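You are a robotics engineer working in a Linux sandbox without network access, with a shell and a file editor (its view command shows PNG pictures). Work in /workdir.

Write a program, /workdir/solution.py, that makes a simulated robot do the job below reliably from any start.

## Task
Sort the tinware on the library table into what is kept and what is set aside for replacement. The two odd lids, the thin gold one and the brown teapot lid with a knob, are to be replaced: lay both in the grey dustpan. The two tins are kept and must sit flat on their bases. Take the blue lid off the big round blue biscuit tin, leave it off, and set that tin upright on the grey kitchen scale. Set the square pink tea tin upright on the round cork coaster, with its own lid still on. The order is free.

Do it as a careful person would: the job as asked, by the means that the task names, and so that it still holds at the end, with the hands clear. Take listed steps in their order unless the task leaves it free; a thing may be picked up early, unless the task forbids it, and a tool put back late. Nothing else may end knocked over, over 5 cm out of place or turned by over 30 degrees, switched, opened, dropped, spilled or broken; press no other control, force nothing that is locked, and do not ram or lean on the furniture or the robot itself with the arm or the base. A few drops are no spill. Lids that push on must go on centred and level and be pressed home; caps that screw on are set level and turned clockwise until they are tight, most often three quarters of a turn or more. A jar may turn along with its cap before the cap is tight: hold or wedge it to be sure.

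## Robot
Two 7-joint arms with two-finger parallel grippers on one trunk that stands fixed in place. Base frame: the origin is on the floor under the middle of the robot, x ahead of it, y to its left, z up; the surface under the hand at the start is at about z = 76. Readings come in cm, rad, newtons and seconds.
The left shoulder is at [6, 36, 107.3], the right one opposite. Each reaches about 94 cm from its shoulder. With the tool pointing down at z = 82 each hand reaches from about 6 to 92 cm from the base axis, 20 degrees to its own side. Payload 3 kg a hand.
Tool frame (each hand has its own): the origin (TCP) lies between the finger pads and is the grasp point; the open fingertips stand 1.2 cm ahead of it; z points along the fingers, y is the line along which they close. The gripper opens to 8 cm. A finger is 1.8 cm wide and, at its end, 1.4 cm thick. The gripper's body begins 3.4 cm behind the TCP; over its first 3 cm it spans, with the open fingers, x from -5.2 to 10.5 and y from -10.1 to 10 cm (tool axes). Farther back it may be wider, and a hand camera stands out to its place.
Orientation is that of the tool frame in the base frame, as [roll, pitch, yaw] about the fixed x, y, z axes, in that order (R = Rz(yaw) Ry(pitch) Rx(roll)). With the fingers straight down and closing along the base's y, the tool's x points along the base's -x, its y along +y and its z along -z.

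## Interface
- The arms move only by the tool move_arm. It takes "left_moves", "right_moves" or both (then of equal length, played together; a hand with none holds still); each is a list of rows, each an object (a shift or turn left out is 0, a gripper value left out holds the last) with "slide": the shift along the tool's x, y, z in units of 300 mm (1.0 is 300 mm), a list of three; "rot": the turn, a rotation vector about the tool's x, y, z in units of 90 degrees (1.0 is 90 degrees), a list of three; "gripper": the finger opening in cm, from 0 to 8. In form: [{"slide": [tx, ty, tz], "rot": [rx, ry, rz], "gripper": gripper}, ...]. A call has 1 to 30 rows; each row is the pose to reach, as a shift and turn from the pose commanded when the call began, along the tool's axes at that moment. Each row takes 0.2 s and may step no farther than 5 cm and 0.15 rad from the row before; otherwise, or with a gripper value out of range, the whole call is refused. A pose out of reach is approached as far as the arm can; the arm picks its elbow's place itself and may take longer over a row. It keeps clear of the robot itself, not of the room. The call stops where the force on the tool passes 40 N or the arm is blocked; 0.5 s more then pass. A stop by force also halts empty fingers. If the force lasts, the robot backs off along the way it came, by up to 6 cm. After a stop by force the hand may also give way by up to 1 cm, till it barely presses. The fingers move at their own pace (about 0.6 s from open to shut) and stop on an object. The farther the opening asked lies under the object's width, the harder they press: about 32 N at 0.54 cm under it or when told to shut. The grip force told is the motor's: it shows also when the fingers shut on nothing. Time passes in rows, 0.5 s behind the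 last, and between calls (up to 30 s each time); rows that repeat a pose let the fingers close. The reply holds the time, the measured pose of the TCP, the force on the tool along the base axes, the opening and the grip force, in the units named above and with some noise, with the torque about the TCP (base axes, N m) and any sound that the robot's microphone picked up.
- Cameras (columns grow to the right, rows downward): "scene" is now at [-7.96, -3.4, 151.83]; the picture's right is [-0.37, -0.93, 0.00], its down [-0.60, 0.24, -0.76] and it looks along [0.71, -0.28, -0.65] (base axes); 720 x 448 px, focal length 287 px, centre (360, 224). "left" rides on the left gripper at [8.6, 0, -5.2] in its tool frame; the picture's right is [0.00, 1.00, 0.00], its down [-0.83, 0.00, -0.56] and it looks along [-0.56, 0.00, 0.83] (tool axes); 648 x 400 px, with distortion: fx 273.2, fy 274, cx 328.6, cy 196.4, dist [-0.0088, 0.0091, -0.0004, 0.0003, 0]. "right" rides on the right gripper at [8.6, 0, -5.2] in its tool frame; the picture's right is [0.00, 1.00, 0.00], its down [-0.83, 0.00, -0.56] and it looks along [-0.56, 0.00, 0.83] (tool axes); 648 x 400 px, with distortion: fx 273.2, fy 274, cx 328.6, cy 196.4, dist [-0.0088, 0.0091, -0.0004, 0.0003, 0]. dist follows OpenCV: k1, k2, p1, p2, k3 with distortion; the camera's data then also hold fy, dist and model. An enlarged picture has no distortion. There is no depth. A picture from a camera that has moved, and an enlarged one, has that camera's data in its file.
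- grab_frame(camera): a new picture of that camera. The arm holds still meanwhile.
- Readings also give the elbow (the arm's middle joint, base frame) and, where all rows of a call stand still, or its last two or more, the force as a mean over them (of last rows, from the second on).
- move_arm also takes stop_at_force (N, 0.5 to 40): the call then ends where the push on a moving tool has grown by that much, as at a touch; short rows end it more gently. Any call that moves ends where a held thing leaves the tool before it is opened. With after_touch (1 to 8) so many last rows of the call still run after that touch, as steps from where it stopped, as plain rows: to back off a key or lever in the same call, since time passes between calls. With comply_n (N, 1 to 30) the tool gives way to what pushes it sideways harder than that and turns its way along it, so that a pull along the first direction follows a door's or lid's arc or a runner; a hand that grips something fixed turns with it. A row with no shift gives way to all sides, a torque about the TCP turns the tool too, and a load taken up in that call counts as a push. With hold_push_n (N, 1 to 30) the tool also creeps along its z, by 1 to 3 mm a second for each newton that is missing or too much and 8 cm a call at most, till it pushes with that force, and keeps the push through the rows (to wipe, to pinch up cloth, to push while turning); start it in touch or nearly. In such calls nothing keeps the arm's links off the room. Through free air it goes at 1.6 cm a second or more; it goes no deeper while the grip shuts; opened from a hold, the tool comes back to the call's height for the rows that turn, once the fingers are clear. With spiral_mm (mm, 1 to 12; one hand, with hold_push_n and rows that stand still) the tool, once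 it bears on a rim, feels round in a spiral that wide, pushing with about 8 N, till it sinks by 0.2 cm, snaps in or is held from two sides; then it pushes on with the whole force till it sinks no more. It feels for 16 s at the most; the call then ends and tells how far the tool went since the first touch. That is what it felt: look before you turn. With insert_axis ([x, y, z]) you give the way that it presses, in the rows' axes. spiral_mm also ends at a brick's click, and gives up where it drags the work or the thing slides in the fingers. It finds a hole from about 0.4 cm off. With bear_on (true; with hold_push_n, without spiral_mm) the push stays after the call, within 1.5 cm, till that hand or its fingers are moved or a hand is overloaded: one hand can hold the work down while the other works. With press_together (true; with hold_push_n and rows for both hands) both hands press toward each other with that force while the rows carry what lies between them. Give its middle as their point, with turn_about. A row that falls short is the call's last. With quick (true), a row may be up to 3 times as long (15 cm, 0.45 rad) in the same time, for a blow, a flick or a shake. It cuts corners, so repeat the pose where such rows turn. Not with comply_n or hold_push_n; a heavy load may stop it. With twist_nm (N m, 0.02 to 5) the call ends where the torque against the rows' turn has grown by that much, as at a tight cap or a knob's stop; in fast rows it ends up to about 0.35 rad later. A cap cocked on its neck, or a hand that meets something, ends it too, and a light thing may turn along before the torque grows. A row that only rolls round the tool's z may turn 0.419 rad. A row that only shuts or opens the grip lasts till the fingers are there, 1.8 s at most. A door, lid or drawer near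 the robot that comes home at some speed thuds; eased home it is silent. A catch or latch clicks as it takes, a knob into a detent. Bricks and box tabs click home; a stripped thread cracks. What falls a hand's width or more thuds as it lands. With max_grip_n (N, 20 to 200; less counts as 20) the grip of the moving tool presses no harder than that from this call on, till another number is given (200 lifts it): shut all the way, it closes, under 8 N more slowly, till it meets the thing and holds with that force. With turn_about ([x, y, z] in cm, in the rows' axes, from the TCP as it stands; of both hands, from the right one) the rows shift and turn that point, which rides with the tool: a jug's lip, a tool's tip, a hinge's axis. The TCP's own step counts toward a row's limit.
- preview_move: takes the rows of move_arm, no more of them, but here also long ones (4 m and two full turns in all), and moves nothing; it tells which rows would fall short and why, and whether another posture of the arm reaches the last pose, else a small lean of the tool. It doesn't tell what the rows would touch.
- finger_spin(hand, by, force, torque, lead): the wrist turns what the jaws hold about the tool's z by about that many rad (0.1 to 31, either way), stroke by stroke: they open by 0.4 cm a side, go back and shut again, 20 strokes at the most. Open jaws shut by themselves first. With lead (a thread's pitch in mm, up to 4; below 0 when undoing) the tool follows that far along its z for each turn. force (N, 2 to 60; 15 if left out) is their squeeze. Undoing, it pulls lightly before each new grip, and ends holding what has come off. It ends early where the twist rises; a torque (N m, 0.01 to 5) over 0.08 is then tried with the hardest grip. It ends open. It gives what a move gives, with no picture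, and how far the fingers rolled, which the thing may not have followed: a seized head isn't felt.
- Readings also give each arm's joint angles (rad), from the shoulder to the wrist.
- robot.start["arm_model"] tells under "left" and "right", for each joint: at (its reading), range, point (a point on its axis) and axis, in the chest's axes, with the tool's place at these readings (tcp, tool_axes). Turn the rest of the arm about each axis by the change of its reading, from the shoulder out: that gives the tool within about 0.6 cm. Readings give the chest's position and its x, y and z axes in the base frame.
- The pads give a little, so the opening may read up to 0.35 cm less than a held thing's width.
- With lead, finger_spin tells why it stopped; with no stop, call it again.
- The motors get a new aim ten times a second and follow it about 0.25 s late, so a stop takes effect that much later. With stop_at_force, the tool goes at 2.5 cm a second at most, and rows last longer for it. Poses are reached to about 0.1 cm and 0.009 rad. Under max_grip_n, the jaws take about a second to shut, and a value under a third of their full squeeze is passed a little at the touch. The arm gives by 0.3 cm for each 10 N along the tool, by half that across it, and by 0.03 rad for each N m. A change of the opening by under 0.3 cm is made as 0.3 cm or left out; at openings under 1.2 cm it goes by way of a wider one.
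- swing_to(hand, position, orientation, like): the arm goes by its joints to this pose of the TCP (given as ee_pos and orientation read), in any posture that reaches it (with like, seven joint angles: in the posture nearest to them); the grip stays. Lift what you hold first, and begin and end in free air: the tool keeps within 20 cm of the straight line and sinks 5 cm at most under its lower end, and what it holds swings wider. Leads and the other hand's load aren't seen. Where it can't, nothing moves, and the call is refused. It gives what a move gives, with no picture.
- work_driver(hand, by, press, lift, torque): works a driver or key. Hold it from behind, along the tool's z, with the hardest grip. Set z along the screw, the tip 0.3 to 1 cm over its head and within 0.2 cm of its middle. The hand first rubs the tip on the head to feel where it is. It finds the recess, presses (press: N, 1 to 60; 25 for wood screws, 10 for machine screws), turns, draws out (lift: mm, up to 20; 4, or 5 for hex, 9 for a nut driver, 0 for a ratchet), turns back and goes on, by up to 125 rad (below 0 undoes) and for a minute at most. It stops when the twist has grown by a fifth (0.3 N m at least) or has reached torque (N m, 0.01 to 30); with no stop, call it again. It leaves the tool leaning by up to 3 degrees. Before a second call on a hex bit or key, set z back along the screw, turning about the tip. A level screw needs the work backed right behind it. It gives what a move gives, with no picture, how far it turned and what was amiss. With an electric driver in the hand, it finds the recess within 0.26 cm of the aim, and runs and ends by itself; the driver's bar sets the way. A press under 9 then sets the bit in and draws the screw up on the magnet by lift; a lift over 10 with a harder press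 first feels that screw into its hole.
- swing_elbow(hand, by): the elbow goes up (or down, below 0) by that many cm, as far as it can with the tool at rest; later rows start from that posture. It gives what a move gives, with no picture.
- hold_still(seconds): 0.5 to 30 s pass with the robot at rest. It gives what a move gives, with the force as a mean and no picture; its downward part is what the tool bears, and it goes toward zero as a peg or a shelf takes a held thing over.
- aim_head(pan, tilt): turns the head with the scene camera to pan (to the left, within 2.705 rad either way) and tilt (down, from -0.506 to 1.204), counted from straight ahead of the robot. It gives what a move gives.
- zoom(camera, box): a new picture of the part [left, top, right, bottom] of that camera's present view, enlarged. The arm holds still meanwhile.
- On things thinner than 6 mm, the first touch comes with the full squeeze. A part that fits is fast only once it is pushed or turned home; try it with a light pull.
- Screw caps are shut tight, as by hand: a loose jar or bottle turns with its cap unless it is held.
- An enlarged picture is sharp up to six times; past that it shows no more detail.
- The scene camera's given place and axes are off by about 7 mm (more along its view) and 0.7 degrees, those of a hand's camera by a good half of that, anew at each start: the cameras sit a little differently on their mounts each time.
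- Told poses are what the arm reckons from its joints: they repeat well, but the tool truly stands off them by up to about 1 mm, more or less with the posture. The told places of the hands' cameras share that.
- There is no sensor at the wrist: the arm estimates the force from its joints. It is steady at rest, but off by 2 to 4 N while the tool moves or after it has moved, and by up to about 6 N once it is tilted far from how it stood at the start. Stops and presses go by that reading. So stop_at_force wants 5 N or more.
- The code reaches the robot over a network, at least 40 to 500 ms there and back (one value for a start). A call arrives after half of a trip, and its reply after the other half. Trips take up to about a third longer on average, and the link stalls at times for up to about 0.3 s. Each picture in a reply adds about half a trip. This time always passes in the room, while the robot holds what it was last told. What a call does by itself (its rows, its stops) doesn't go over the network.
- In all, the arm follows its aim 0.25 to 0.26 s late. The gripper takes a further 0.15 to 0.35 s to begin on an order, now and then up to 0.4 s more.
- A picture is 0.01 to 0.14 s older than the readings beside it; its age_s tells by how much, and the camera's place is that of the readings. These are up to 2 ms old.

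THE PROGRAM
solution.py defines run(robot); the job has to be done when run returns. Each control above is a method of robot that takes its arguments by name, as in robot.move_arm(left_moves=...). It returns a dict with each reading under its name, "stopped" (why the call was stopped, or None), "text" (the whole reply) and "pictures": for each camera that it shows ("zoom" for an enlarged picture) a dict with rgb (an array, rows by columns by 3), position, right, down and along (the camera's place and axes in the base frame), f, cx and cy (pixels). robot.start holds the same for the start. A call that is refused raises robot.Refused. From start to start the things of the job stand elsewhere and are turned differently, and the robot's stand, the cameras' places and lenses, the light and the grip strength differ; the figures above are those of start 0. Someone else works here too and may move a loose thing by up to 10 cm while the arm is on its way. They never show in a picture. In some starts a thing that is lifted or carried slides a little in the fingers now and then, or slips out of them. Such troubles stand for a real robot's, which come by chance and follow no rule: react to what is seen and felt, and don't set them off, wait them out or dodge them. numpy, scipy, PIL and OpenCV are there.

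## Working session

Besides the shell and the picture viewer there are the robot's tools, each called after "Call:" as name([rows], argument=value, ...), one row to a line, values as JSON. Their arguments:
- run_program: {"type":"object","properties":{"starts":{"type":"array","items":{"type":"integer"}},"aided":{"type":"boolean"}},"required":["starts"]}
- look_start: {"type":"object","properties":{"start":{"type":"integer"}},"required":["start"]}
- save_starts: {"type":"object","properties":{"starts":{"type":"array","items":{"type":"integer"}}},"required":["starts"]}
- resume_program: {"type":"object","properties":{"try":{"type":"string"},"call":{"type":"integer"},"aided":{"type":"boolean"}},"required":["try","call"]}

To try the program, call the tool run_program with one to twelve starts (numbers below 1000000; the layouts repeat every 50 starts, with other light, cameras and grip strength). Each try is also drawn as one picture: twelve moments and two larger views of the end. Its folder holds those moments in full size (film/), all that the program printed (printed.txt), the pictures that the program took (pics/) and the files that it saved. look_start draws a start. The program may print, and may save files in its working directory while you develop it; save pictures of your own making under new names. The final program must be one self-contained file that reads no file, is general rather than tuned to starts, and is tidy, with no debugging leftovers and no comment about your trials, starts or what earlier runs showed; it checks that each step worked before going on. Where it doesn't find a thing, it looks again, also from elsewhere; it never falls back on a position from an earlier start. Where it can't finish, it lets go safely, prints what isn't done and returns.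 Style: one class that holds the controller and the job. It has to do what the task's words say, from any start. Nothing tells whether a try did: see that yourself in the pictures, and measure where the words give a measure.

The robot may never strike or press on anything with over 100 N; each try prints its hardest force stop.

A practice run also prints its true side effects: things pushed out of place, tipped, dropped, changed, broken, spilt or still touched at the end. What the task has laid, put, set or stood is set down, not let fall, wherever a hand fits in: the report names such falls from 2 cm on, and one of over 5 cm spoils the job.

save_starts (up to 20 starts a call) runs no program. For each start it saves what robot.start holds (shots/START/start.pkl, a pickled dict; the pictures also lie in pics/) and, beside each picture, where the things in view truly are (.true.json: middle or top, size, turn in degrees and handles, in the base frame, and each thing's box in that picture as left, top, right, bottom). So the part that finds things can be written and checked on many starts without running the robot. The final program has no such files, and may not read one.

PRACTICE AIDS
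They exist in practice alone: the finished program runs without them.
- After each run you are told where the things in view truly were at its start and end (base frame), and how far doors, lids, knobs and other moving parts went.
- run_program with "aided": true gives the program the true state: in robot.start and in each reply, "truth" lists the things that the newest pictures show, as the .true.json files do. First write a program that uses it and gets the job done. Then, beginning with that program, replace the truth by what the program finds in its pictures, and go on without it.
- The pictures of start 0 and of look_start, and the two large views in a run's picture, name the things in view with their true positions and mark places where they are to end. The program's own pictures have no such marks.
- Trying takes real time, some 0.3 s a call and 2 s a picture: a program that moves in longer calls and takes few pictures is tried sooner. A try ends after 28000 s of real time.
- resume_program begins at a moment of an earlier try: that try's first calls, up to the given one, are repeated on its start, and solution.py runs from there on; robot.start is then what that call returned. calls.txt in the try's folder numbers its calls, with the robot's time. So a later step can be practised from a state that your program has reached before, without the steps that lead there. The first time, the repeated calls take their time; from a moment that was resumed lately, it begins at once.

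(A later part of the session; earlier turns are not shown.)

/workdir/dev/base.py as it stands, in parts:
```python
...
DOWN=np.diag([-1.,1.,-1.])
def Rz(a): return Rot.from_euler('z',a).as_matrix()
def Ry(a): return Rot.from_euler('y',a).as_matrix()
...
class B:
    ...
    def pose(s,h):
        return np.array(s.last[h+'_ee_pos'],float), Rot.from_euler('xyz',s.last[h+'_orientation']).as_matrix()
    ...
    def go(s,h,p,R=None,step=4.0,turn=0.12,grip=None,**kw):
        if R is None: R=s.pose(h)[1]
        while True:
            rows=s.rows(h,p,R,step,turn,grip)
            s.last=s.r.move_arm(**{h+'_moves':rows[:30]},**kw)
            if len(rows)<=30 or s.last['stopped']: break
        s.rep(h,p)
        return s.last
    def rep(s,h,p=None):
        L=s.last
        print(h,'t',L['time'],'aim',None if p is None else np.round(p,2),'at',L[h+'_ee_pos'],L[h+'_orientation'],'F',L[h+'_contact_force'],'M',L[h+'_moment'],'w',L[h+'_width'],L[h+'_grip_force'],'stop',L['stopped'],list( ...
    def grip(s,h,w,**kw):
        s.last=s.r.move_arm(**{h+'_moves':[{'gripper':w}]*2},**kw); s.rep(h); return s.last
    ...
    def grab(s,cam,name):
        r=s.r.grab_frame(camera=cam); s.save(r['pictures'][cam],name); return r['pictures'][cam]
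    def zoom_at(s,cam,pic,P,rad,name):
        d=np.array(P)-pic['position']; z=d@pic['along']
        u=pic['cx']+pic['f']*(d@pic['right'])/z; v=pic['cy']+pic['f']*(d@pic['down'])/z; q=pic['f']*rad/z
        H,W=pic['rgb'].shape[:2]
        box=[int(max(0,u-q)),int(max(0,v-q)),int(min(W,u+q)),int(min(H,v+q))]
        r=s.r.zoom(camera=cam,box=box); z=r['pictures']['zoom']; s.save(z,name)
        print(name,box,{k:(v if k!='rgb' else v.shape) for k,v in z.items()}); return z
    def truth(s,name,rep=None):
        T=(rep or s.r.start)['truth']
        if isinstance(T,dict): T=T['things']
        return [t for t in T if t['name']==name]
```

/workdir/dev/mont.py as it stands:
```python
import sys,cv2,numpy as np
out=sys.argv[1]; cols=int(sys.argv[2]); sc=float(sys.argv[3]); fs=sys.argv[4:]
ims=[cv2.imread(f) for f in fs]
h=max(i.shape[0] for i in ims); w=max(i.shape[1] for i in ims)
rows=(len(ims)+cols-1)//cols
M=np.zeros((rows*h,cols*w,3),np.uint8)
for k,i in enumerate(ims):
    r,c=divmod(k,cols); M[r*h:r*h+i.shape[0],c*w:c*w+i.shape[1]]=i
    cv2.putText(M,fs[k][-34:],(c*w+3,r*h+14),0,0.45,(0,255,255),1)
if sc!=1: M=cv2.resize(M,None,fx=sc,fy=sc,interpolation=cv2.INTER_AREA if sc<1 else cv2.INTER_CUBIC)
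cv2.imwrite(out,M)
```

Call:
run_program(starts=[3], aided=true)

```text
start 3: the program ran to its end; ended at 20 s after 24 calls; force stops 0; side effects: none; picture: runs/003_start3/film.png
truly, at the start (base frame, cm): wax tin lid middle [45.2, 14.0, 85.2], turned -90.0 degrees; dustpan top [38.0, -36.9, 76.5], turned -91.0 degrees; teapot lid middle [56.5, -14.2, 78.0], turned -4.0 degrees; biscuit tin middle [52.0, 15.0, 80.2], turned -90.0 degrees; kitchen scale pan top [84.8, 4.0, 77.8], turned -90.0 degrees; tea tin middle [34.9, -4.9, 81.6], turned 6.0 degrees; coaster middle [59.8, -2.2, 76.3], turned 85.0 degrees; lid middle [52.0, 15.0, 84.8], turned -90.0 degrees; mug middle [64.0, -31.0, 80.7], turned -70.0 degrees; lid middle [34.9, -4.9, 86.7], turned 6.0 degrees; dustpan middle [38.1, -33.1, 79.2], turned -91.0 degrees; teaspoon middle [54.0, -42.0, 76.7], turned -85.0 degrees; mug middle [69.0, -45.0, 80.7], turned -120.0 degrees; kettle lid middle [87.4, -30.6, 97.5], turned to -0.0 degrees (shut 0.0, open 82.0); kettle switch middle [76.7, -33.1, 79.8], turned to 0.0 degrees (shut 0.0, open 14.0); milk jug middle [80.0, -16.0, 81.0], turned 90.0 degrees
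truly, at the end (base frame, cm): wax tin lid middle [45.2, 14.0, 85.2], turned -90.0 degrees; dustpan top [38.0, -36.9, 76.5], turned -91.0 degrees; teapot lid middle [56.5, -14.2, 78.0], turned -4.0 degrees; biscuit tin middle [52.0, 15.0, 80.2], turned -90.0 degrees; kitchen scale pan top [84.8, 4.0, 77.8], turned -90.0 degrees; tea tin middle [34.9, -4.9, 81.6], turned 6.0 degrees; coaster middle [59.8, -2.2, 76.3], turned 85.0 degrees; lid middle [52.0, 15.0, 84.8], turned -90.0 degrees; left table drawer middle [41.1, 48.3, 65.3], slid to 0.0 (shut 0.0, open 28.1); dustpan middle [38.1, -33.1, 79.2], turned -91.0 degrees; book middle [62.0, 61.0, 77.5], turned 38.0 degrees; teaspoon middle [54.0, -42.0, 76.7], turned -85.0 degrees; mug middle [64.0, -31.0, 80.7], turned -70.0 degrees; lid middle [34.9, -4.9, 86.7], turned 6.0 degrees; mug middle [69.0, -45.0, 80.7], turned -120.0 degrees; middle table drawer middle [41.1, -5.0, 65.3], slid to 0.0 (shut 0.0, open 28.1)
truly, parts that move: kettle lid turns from 0 (shut) to 82 (open) degrees: -0 at the start, -0 to -0 on the way, -0 at the end; kettle switch turns from 0 (shut) to 14 (open) degrees: 0 at the start, 0 to 0 on the way, 0 at the end; left table drawer slides from 0 (shut) to 281 (open) mm: 0 at the start, 0 to 0 on the way, 0 at the end; kitchen scale tare button slides from 0 (shut) to 2 (open) mm: -0 at the start, -0 to -0 on the way, -0 at the end; middle table drawer slides from 0 (shut) to 281 (open) mm: 0 at the start, 0 to 0 on the way, 0 at the end
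e: 0.1
right_joint angles: [0.127, -0.178, 0.093, 2.318, 0.021, 1.002, 0.208]
right_elbow: [8.41, -34.88, 139.89]
left joints allow a turn about the tool's z of: [4.189, -1.571]
chest position: [-0.01, 0.0, 107.28]
chest axes: [[1.0, 0.0, 0.0], [0.0, 1.0, -0.0001], [0.0, 0.0001, 1.0]]
head pan, tilt: [0.0, 0.848]
l_gold1z [226, 39, 431, 244] {'position': array([ 36.65,  13.91, 105.14]), 'right': array([0.0019, 1.    , 0.0018]), 'down': array([ 0.8261, -0.0026,  0.5635]), 'along': array([ 5.635e-01,  4.000e-04, -8.261e-01]), 'f': 530.8, 'cx': 324.2, 'cy': 305.2, 'age_s': 0.018, 'rgb': (398, 648, 3)}
left t 8.2 aim [ 45.2  14.  100. ] at [45.16, 13.98, 99.98] [-3.134, 0.007, 1.575] F [2.3, 0.4, 0.6] M [-0.1, 0.29, -0.08] w 7.99 0.0 stop None []
left t 9.9 aim [45.2 28.  98. ] at [45.18, 28.06, 98.03] [3.136, 0.499, 1.565] F [0.1, -1.9, 1.8] M [0.09, 0.2, -0.04] w 7.99 0.0 stop None []
left t 11.3 aim [45.2 28.  88. ] at [45.26, 27.97, 88.0] [3.14, 0.496, 1.573] F [1.6, -1.4, 2.7] M [0.04, 0.36, -0.08] w 7.99 0.1 stop None []
l_gold2z [231, 197, 423, 389] {'position': array([45.14, 37.98, 88.47]), 'right': array([1.0e+00, 6.2e-03, 2.0e-04]), 'down': array([ 0.0027, -0.4595,  0.8882]), 'along': array([ 0.0056, -0.8882, -0.4595]), 'f': 565.7, 'cx': 327.3, 'cy': -1.3, 'age_s': 0.024, 'rgb': (398, 648, 3)}
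left t 13.5 aim [45.2 34.  84. ] at [45.11, 34.04, 84.06] [-3.14, 1.005, 1.574] F [-1.3, -1.5, 2.0] M [0.39, 0.12, 0.13] w 7.99 0.0 stop None []
l_gold3z [263, 156, 432, 324] {'position': array([45.1 , 42.96, 79.56]), 'right': array([ 1.0e+00,  2.1e-03, -8.0e-04]), 'down': array([8.000e-04, 3.160e-02, 9.995e-01]), 'along': array([ 0.0021, -0.9995,  0.0316]), 'f': 647.4, 'cx': 279.1, 'cy': 95.4, 'age_s': 0.04, 'rgb': (398, 648, 3)}
right t 15.6 aim [ 52.5 -14.2  95. ] at [52.51, -14.07, 94.99] [-3.14, -0.002, 3.14] F [-0.5, -2.0, 1.8] M [0.19, -0.07, -0.09] w 7.99 0.1 stop None []
r_potz [249, 96, 404, 251] {'position': array([ 44.28, -14.09,  99.63]), 'right': array([-6.e-04,  1.e+00, -4.e-04]), 'down': array([8.280e-01, 7.000e-04, 5.607e-01]), 'along': array([ 0.5607,  0.    , -0.828 ]), 'f': 702.1, 'cx': 329.4, 'cy': 257.5, 'age_s': 0.039, 'rgb': (398, 648, 3)}
right t 18.4 aim [ 38.  -36.9 104. ] at [38.01, -36.99, 103.82] [3.136, 0.001, 3.14] F [0.9, -1.1, -0.6] M [0.05, 0.29, -0.04] w 7.99 0.0 stop None []
right t 19.9 aim [ 38.  -36.9 104. ] at [38.02, -36.96, 104.03] [3.14, -0.396, 3.142] F [-1.0, -2.0, -1.5] M [0.2, 0.05, -0.04] w 7.99 0.0 stop None []
```

```bash
cd /workdir; R=runs/003_start3; ls $R $R/pics; head -50 $R/printed.txt | cut -c1-300; python3 dev/mont.py dev/m1.png 3 1 $R/{l_gold1,l_gold1z,l_gold2z,l_gold3z,r_pot,r_potz,r_pan,s_biscuit_tin,s_tea_tin,s_teapot_lid,s_dustpan,s_kitchen_scale_pan}.png
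```

```text
runs/003_start3:
calls.txt
film
film.png
l_gold1.pkl
l_gold1.png
l_gold1z.pkl
l_gold1z.png
l_gold2.pkl
l_gold2.png
l_gold2z.pkl
l_gold2z.png
l_gold3.pkl
l_gold3.png
l_gold3z.pkl
l_gold3z.png
pics
printed.txt
r_pan.pkl
r_pan.png
r_pot.pkl
r_pot.png
r_potz.pkl
r_potz.png
s_all.pkl
s_all.png
s_biscuit_tin.pkl
s_biscuit_tin.png
s_dustpan.pkl
s_dustpan.png
s_kitchen_scale_pan.pkl
s_kitchen_scale_pan.png
s_tea_tin.pkl
s_tea_tin.png
s_teapot_lid.pkl
s_teapot_lid.png
solution.py

runs/003_start3/pics:
000_left.json
000_left.png
000_right.json
000_right.png
000_scene.json
000_scene.png
002_scene.json
002_scene.png
003_zoom.json
003_zoom.png
004_zoom.json
004_zoom.png
005_zoom.json
005_zoom.png
006_zoom.json
006_zoom.png
007_zoom.json
007_zoom.png
009_left.json
009_left.png
010_zoom.json
010_zoom.png
015_left.json
015_left.png
016_zoom.json
016_zoom.png
019_left.json
019_left.png
020_zoom.json
020_zoom.png
022_right.json
022_right.png
023_zoom.json
023_zoom.png
027_right.json
027_right.png
<class 'list'>
time: 1.4
left_ee_pos: [49.97, 17.57, 104.37]
left_orientation: [3.138, 0.002, 3.137]
left_contact_force: [0.0, 0.0, 0.0]
left_moment: [0.0, -0.01, 0.0]
left_width: 7.99
left_grip_force: 0.1
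left_joint angles: [0.29, -0.182, 0.106, 2.349, 0.017, 0.972, 0.379]
left_elbow: [8.0, 34.51, 139.89]
right_ee_pos: [52.92, -25.38, 105.39]
right_orientation: [-3.141, -0.002, 3.14]
right_contact_force: [-0.2, -0.1, -0.2]
right_moment: [0.02, -0.01, 0.01]
right_width: 7.99
right_grip_force: 0.0
right_joint angles: [0.127, -0.178, 0.093, 2.318, 0.021, 1.0, 0.208]
right_elbow: [8.41, -34.88, 139.89]
chest position: [-0.01, -0.01, 107.28]
chest axes: [[1.0, 0.0, 0.0], [0.0, 1.0, 0.0], [0.0, 0.0, 1.0]]
head pan, tilt: [0.0, 0.848] []
s_biscuit_tin [245, 174, 356, 284] {'position': array([ -8.03,   0.  , 150.59]), 'right': array([ 8.e-04, -1.e+00,  0.e+00]), 'down': array([-7.506e-01, -6.000e-04, -6.607e-01]), 'along': array([ 6.607e-01,  5.000e-04, -7.506e-01]), 'f': 1487.7, 'cx': 602.3, 'cy': 203.6, 'age_s': 0.019, 'rgb': (448,
s_teapot_lid [383, 192, 443, 252] {'position': array([ -8.03,   0.  , 150.59]), 'right': array([ 8.e-04, -1.e+00,  0.e+00]), 'down': array([-7.506e-01, -6.000e-04, -6.607e-01]), 'along': array([ 6.607e-01,  5.000e-04, -7.506e-01]), 'f': 2727.5, 'cx': -35.7, 'cy': 238.9, 'age_s': 0.019, 'rgb': (448, 
s_tea_tin [341, 243, 423, 325] {'position': array([ -8.03,   0.  , 150.59]), 'right': array([ 8.e-04, -1.e+00,  0.e+00]), 'down': array([-7.506e-01, -6.000e-04, -6.607e-01]), 'along': array([ 6.607e-01,  5.000e-04, -7.506e-01]), 'f': 1995.7, 'cx': 239.8, 'cy': -103.8, 'age_s': 0.022, 'rgb': (448, 72
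s_dustpan [410, 179, 623, 391] {'position': array([ -8.03,   0.  , 150.59]), 'right': array([ 8.e-04, -1.e+00,  0.e+00]), 'down': array([-7.506e-01, -6.000e-04, -6.607e-01]), 'along': array([ 6.607e-01,  5.000e-04, -7.506e-01]), 'f': 771.9, 'cx': 29.3, 'cy': 95.1, 'age_s': 0.045, 'rgb': (448, 720, 3
s_kitchen_scale_pan [303, 111, 391, 200] {'position': array([ -8.03,   0.  , 150.59]), 'right': array([ 8.e-04, -1.e+00,  0.e+00]), 'down': array([-7.506e-01, -6.000e-04, -6.607e-01]), 'along': array([ 6.607e-01,  5.000e-04, -7.506e-01]), 'f': 1838.7, 'cx': 425.4, 'cy': 568.8, 'age_s': 0.035, 'rgb':
left t 4.2 aim [ 45.2  14.  100. ] at [45.18, 14.0, 100.02] [3.138, 0.004, 3.138] F [1.2, -1.3, 0.2] M [0.13, 0.21, 0.02] w 7.99 0.1 stop None []
time: 4.2
left_ee_pos: [45.18, 14.0, 100.02]
left_orientation: [3.138, 0.004, 3.138]
left_contact_force: [1.2, -1.3, 0.2]
left_moment: [0.13, 0.21, 0.02]
left_width: 7.99
left_grip_force: 0.1
left_joint angles: [0.339, -0.202, 0.175, 2.492, 0.038, 0.848, 0.48]
left_elbow: [7.0, 34.11, 139.9]
right_ee_pos: [52.92, -25.37, 105.38]
right_orientation: [-3.141, -0.002, 3.14]
right_contact_force: [-0.3, 0.0, -0.2]
right_moment: [0.0, -0.03, 0.0]
right_width: 7.99
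right_grip_force: 0.1
right_joint angles: [0.127, -0.178, 0.093, 2.318, 0.021, 1.002, 0.208]
right_elbow: [8.41, -34.88, 139.89]
left joints allow a turn about the tool's z of: [4.189, -1.571]
chest position: [-0.01, 0.0, 107.28]
chest axes: [[1.0, 0.0, 0.0], [0.0, 1.0, -0.0001], [0.0, 0.0001, 1.0]]
head pan, tilt: [0.0, 0.848]
l_gold1z [226, 39, 431, 244] {'position': array([ 36.65,  13.91, 105.14]), 'right': array([0.0019, 1.    , 0.0018]), 'down': array([ 0.8261, -0.0026,  0.5635]), 'along': array([ 5.635e-01,  4.000e-04, -8.261e-01]), 'f': 530.8, 'cx': 324.2, 'cy': 305.2, 'age_s': 0.018, 'rgb': (398, 648, 3)}
left t 8.2 aim [ 45.2  14.  100. ] at [45.16, 13.98, 99.98] [-3.134, 0.007, 1.575] F [2.3, 0.4, 0.6] M [-0.1, 0.29, -0.08] w 7.99 0.0 stop None []
```

View /workdir/dev/m1.png

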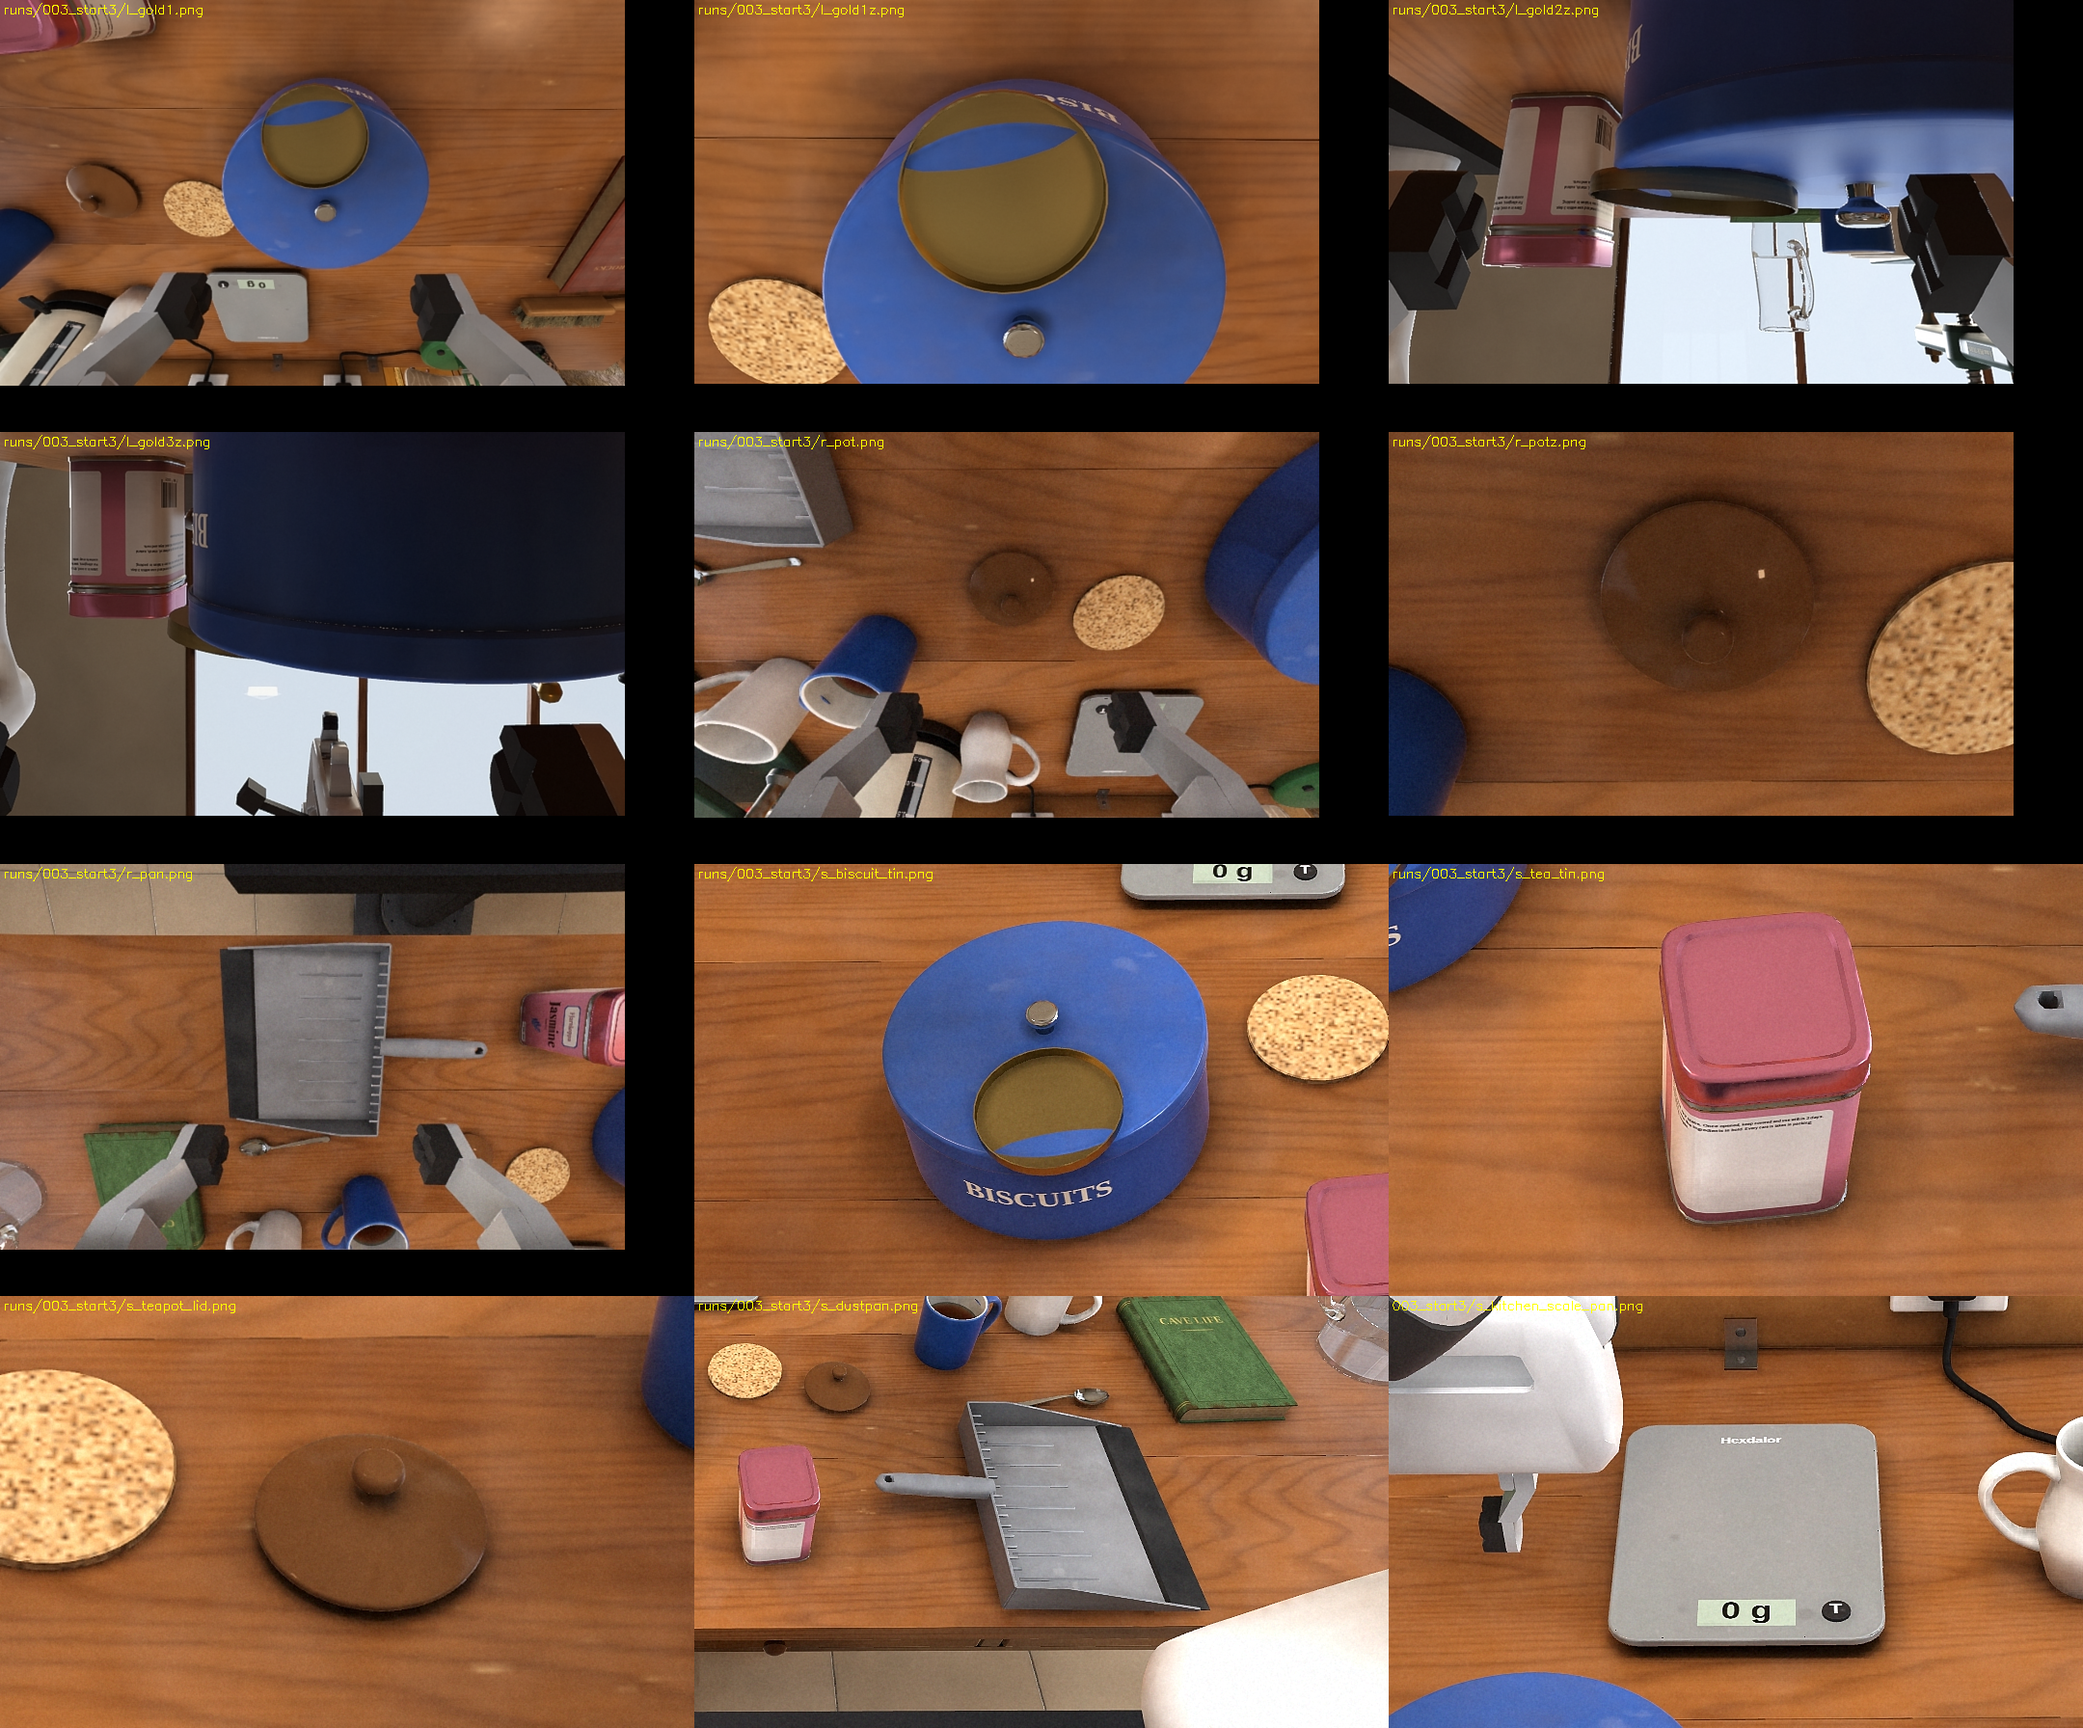

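```bash
cd /workdir; cat > dev/ortho.py <<'E'
import numpy as np,cv2,pickle,sys
def proj(pic,P):
    d=np.asarray(P,float)-pic['position']; z=d@pic['along']; x=d@pic['right']/z; y=d@pic['down']/z
    if 'dist' in pic:
        k1,k2,p1,p2,k3=pic['dist']; r=x*x+y*y; g=1+k1*r+k2*r*r
        x,y=x*g+2*p1*x*y+p2*(r+2*x*x),y*g+p1*(r+2*y*y)+2*p2*x*y
    return np.stack([pic['cx']+pic['f']*x,pic['cy']+pic.get('fy',pic['f'])*y],-1)
def ortho(pic,c,half,z,res=0.04,grid=True):
    n=int(2*half/res); a=half-(np.arange(n)+.5)*res
    X,Y=np.meshgrid(c[0]+a,c[1]+a,indexing='ij')
    uv=proj(pic,np.stack([X,Y,np.full_like(X,z)],-1)).astype(np.float32)-0.5
    im=cv2.remap(np.ascontiguousarray(pic['rgb'][...,::-1]),uv[...,0],uv[...,1],cv2.INTER_CUBIC)
    if grid:
        for k in range(-int(half),int(half)+1):
            q=int((half-k)/res)
            for j in range(-int(half),int(half)+1):
                cv2.circle(im,(q,int((half-j)/res)),2 if (k%5 or j%5) else 4,(0,255,0),-1)
    return im
E
python3 - <<'E'
import sys; sys.path.insert(0,'dev')
from ortho import *
L=lambda n: pickle.load(open(f'runs/003_start3/{n}.pkl','rb'))
a=ortho(L('s_kitchen_scale_pan'),(84.8,4),14,77.8)
b=ortho(L('s_tea_tin'),(34.9,-4.9),7,87.6,0.02)
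c=ortho(L('r_pan'),(38,-36.9),21,76.5,0.06)
cv2.imwrite('dev/m1.png',np.hstack([a[:700,:700],b[:700,:700],c[:700,:700]]))
E
cat dev/base.py > solution.py; cat >> solution.py <<'E'
def run(robot):
    b=B(robot)
    P={n:np.array(b.truth(n)[0].get('centre',b.truth(n)[0].get('top'))) for n in ['wax tin lid','biscuit tin','teapot lid','tea tin','coaster','dustpan','kitchen scale pan']}
    robot.aim_head(pan=0.0,tilt=0.85)
    T=P['biscuit tin']
    spot=np.array([T[0]-8,T[1]+24,0])
    for w in (8,2.4,0):
        b.go('left',spot+[0,0,80],DOWN,grip=w)
        b.go('left',spot+[0,0,76],DOWN,stop_at_force=6)
        print(b.last['text'].split('\n')[0:2])
        b.last=robot.hold_still(seconds=0.5); b.rep('left')
    b.go('left',spot+[0,0,90],DOWN,grip=8)
    b.go('left',spot+[0,0,90],Rz(np.pi/2)@DOWN,grip=8)
    pic=b.grab('scene','s_all'); b.zoom_at('scene',pic,spot+[0,0,96],16,'hand_side')
    b.go('left',spot+[0,0,90],Ry(-0.6)@DOWN,grip=8)
    pic=b.grab('scene','s_all'); b.zoom_at('scene',pic,spot+[0,0,94],12,'hand_front')
    b.go('left',spot+[0,10,105],DOWN,grip=8)
    g=P['wax tin lid']; D=P['dustpan']
    gp=g+[0,-4.35,0]
    b.go('right',[gp[0],gp[1],100],DOWN,grip=2.4)
    b.go('right',[gp[0],gp[1],87.5],DOWN)
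    b.go('right',[gp[0],gp[1],85],DOWN,stop_at_force=5)
    p=b.pose('right')[0]
    b.go('right',p+[0,0,0.15],DOWN)
    b.grab('right','g0')
    b.grip('right',0)
    b.grab('right','g1')
    b.go('right',p+[0,0,4],DOWN,step=1)
    b.grab('right','g2')
    pic=b.grab('scene','s_all'); b.zoom_at('scene',pic,p+[0,0,3],10,'g3')
    b.go('right',[p[0],p[1],95],DOWN)
    tg=np.array([D[0]+5,D[1]-4.35,0])
    b.go('right',tg+[0,0,95],DOWN)
    b.go('right',tg+[0,0,81],DOWN)
    b.go('right',tg+[0,0,76.5],DOWN,stop_at_force=5)
    b.grab('right','g4')
    b.grip('right',2.0)
    b.go('right',tg+[0,0,95],DOWN)
    r=robot.grab_frame(camera='right'); print(b.truth('wax tin lid',r))
    t=P['teapot lid']
    b.go('right',[t[0],t[1],95],DOWN,grip=5)
    b.go('right',[t[0],t[1],79.6],DOWN)
    b.grip('right',0,max_grip_n=30)
    b.grab('right','t1')
    b.go('right',[t[0],t[1],95],DOWN)
    tg=np.array([D[0]-5,D[1],0])
    b.go('right',tg+[0,0,95],DOWN)
    b.go('right',tg+[0,0,82],DOWN)
    b.go('right',tg+[0,0,78],DOWN,stop_at_force=5)
    b.grip('right',4.0)
    b.go('right',tg+[0,0,100],DOWN)
    b.grab('right','t2')
    b.go('left',[T[0],T[1],100],DOWN,grip=5)
    b.go('left',[T[0],T[1],89],DOWN)
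    b.go('left',[T[0],T[1],85],DOWN,stop_at_force=5)
    p=b.pose('left')[0]
    b.go('left',p+[0,0,0.15],DOWN)
    b.grip('left',0)
    b.grab('left','b1')
    for dz in (0.5,1,2,4):
        b.go('left',p+[0,0,dz],DOWN,step=0.5)
        b.last=robot.hold_still(seconds=0.5); b.rep('left')
    r=robot.grab_frame(camera='scene'); print(b.truth('biscuit tin',r),b.truth('lid',r))
    b.zoom_at('scene',r['pictures']['scene'],T+[0,0,3],15,'b2')
E
```

```text
(no output)
```

Call:
run_program(starts=[3], aided=true)

```text
start 3: the program ran to its end; ended at 92 s after 64 calls; force stops 2, the hardest at 40 N; side effects: biscuit tin/cap is still touched; teapot lid was dropped, not set down; teapot lid was let fall 11 cm into its place; picture: runs/004_start3/film.png
truly, at the start (base frame, cm): wax tin lid middle [45.2, 14.0, 85.2], turned -90.0 degrees; dustpan top [38.0, -36.9, 76.5], turned -91.0 degrees; teapot lid middle [56.5, -14.2, 78.0], turned -4.0 degrees; biscuit tin middle [52.0, 15.0, 80.2], turned -90.0 degrees; kitchen scale pan top [84.8, 4.0, 77.8], turned -90.0 degrees; tea tin middle [34.9, -4.9, 81.6], turned 6.0 degrees; coaster middle [59.8, -2.2, 76.3], turned 85.0 degrees; lid middle [52.0, 15.0, 84.8], turned -90.0 degrees; mug middle [64.0, -31.0, 80.7], turned -70.0 degrees; lid middle [34.9, -4.9, 86.7], turned 6.0 degrees; dustpan middle [38.1, -33.1, 79.2], turned -91.0 degrees; teaspoon middle [54.0, -42.0, 76.7], turned -85.0 degrees; mug middle [69.0, -45.0, 80.7], turned -120.0 degrees; kettle lid middle [87.4, -30.6, 97.5], turned to -0.0 degrees (shut 0.0, open 82.0); kettle switch middle [76.7, -33.1, 79.8], turned to 0.0 degrees (shut 0.0, open 14.0); milk jug middle [80.0, -16.0, 81.0], turned 90.0 degrees
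truly, at the end (base frame, cm): wax tin lid middle [43.1, -36.8, 76.8], turned -92.0 degrees; dustpan top [38.0, -36.9, 76.5], turned -91.0 degrees; teapot lid middle [33.2, -36.9, 78.4], turned -4.0 degrees; biscuit tin middle [52.0, 14.9, 80.2], turned -90.0 degrees; kitchen scale pan top [84.8, 4.0, 77.8], turned -90.0 degrees; tea tin middle [34.9, -4.9, 81.6], turned 6.0 degrees; coaster middle [59.8, -2.2, 76.3], turned 85.0 degrees; lid middle [52.0, 14.9, 88.5], turned -90.0 degrees; biscuit middle [51.8, 10.2, 78.3], turned 60.0 degrees; biscuit middle [52.0, 10.4, 77.1], turned -40.0 degrees; dustpan middle [38.1, -33.1, 79.2], turned -91.0 degrees; lid middle [34.9, -4.9, 86.7], turned 6.0 degrees; kitchen scale tare button middle [74.4, -1.5, 77.9], slid to -0.0 (shut 0.0, open 0.2); teaspoon middle [54.0, -42.0, 76.7], turned -85.0 degrees; middle table drawer middle [41.1, -5.0, 65.3], slid to 0.0 (shut 0.0, open 28.1); kitchen scale middle [83.0, 4.0, 76.9], turned -90.0 degrees
truly, parts that move: kettle lid turns from 0 (shut) to 82 (open) degrees: -0 at the start, -0 to -0 on the way, -0 at the end; kettle switch turns from 0 (shut) to 14 (open) degrees: 0 at the start, 0 to 0 on the way, 0 at the end; left table drawer slides from 0 (shut) to 281 (open) mm: 0 at the start, 0 to 0 on the way, 0 at the end; middle table drawer slides from 0 (shut) to 281 (open) mm: 0 at the start, 0 to 0 on the way, 0 at the end; kitchen scale tare button slides from 0 (shut) to 2 (open) mm: -0 at the start, -0 to -0 on the way, -0 at the end; right table drawer slides from 0 (shut) to 281 (open) mm: 0 at the start, 0 to 0 on the way, 0 at the end
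1.6, -0.2, 1.0] M [-0.05, 0.14, -0.03] w 5.0 0.0 stop None []
left t 78.8 aim [52. 15. 85.] at [52.03, 14.98, 86.1] [-3.14, -0.002, 3.137] F [0.5, -0.4, 2.2] M [-0.07, 0.05, -0.03] w 5.0 0.1 stop stopped in row 2 (left hand): the force on the tool changed by as much as was asked; the commanded pose now lies on the row's line, as far along as the tool got []
left t 79.7 aim [52.03 14.98 86.25] at [52.02, 14.97, 86.28] [-3.14, -0.002, -3.138] F [1.5, -0.6, 1.4] M [-0.01, 0.14, 0.05] w 5.0 0.1 stop None []
left t 81.6 aim None at [52.02, 15.0, 86.29] [-3.14, -0.002, -3.138] F [1.0, 1.6, 1.9] M [-0.15, 0.05, -0.08] w 2.02 30.0 stop None []
left t 82.8 aim [52.03 14.98 86.6 ] at [52.03, 14.91, 86.51] [-3.14, 0.007, -3.138] F [0.8, 1.5, 0.6] M [-0.05, 0.03, -0.03] w 2.02 30.5 stop None []
left t 84.0 aim None at [52.04, 14.91, 86.52] [-3.14, 0.007, -3.138] F [0.5, 1.1, 0.6] M [-0.06, 0.03, -0.03] w 2.02 30.0 stop None []
left t 85.1 aim [52.03 14.98 87.1 ] at [51.95, 14.97, 87.09] [-3.14, 0.0, 3.137] F [1.2, -1.7, -1.3] M [0.2, 0.0, -0.06] w 2.02 29.9 stop None []
left t 86.2 aim None at [51.99, 14.99, 87.1] [-3.14, -0.002, 3.137] F [0.8, -1.6, -0.4] M [0.19, 0.08, -0.07] w 2.02 29.9 stop None []
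left t 87.5 aim [52.03 14.98 88.1 ] at [52.06, 14.99, 88.16] [3.138, -0.001, -3.14] F [2.1, 0.4, -0.4] M [-0.07, 0.1, -0.21] w 2.02 30.1 stop None []
left t 88.8 aim None at [52.04, 14.99, 88.17] [3.138, -0.001, -3.14] F [2.2, -0.5, -1.2] M [-0.01, 0.1, -0.17] w 2.02 30.2 stop None []
left t 90.3 aim [52.03 14.98 90.1 ] at [52.04, 14.98, 90.0] [3.138, -0.001, -3.14] F [1.0, -0.5, -2.0] M [0.04, 0.13, -0.11] w 2.02 30.4 stop None []
left t 91.5 aim None at [52.06, 14.99, 90.0] [3.138, -0.001, -3.14] F [1.1, -0.5, -2.0] M [0.04, 0.13, -0.11] w 2.02 29.9 stop None []
[{'name': 'biscuit tin', 'centre': [52.0, 14.9, 80.2], 'size': [19.6, 19.6, 8.5], 'yaw': -90.0, 'tilt': 0, 'foot_top_z': [76.0, 84.5]}] [{'name': 'lid', 'centre': [52.0, 14.9, 88.5], 'size': [20.2, 20.2, 3.4], 'yaw': -90.0, 'tilt': 0, 'foot_top_z': [86.8, 90.3], 'handles': [[52.0, 14.9, 89.8]]}, {'name': 'lid', 'centre': [34.9, -4.9, 86.7], 'size': [8.2, 8.2, 1.8], 'yaw': 6.0, 'tilt': 0, 'foot_top_z': [85.8, 87.6]}]
b2 [238, 161, 360, 282] {'position': array([ -8.03,   0.  , 150.59]), 'right': array([ 8.e-04, -1.e+00,  0.e+00]), 'down': array([-7.506e-01, -6.000e-04, -6.607e-01]), 'along': array([ 6.607e-01,  5.000e-04, -7.506e-01]), 'f': 1352.5, 'cx': 585.9, 'cy': 233.3, 'age_s': 0.022, 'rgb': (448, 720, 3)}
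```

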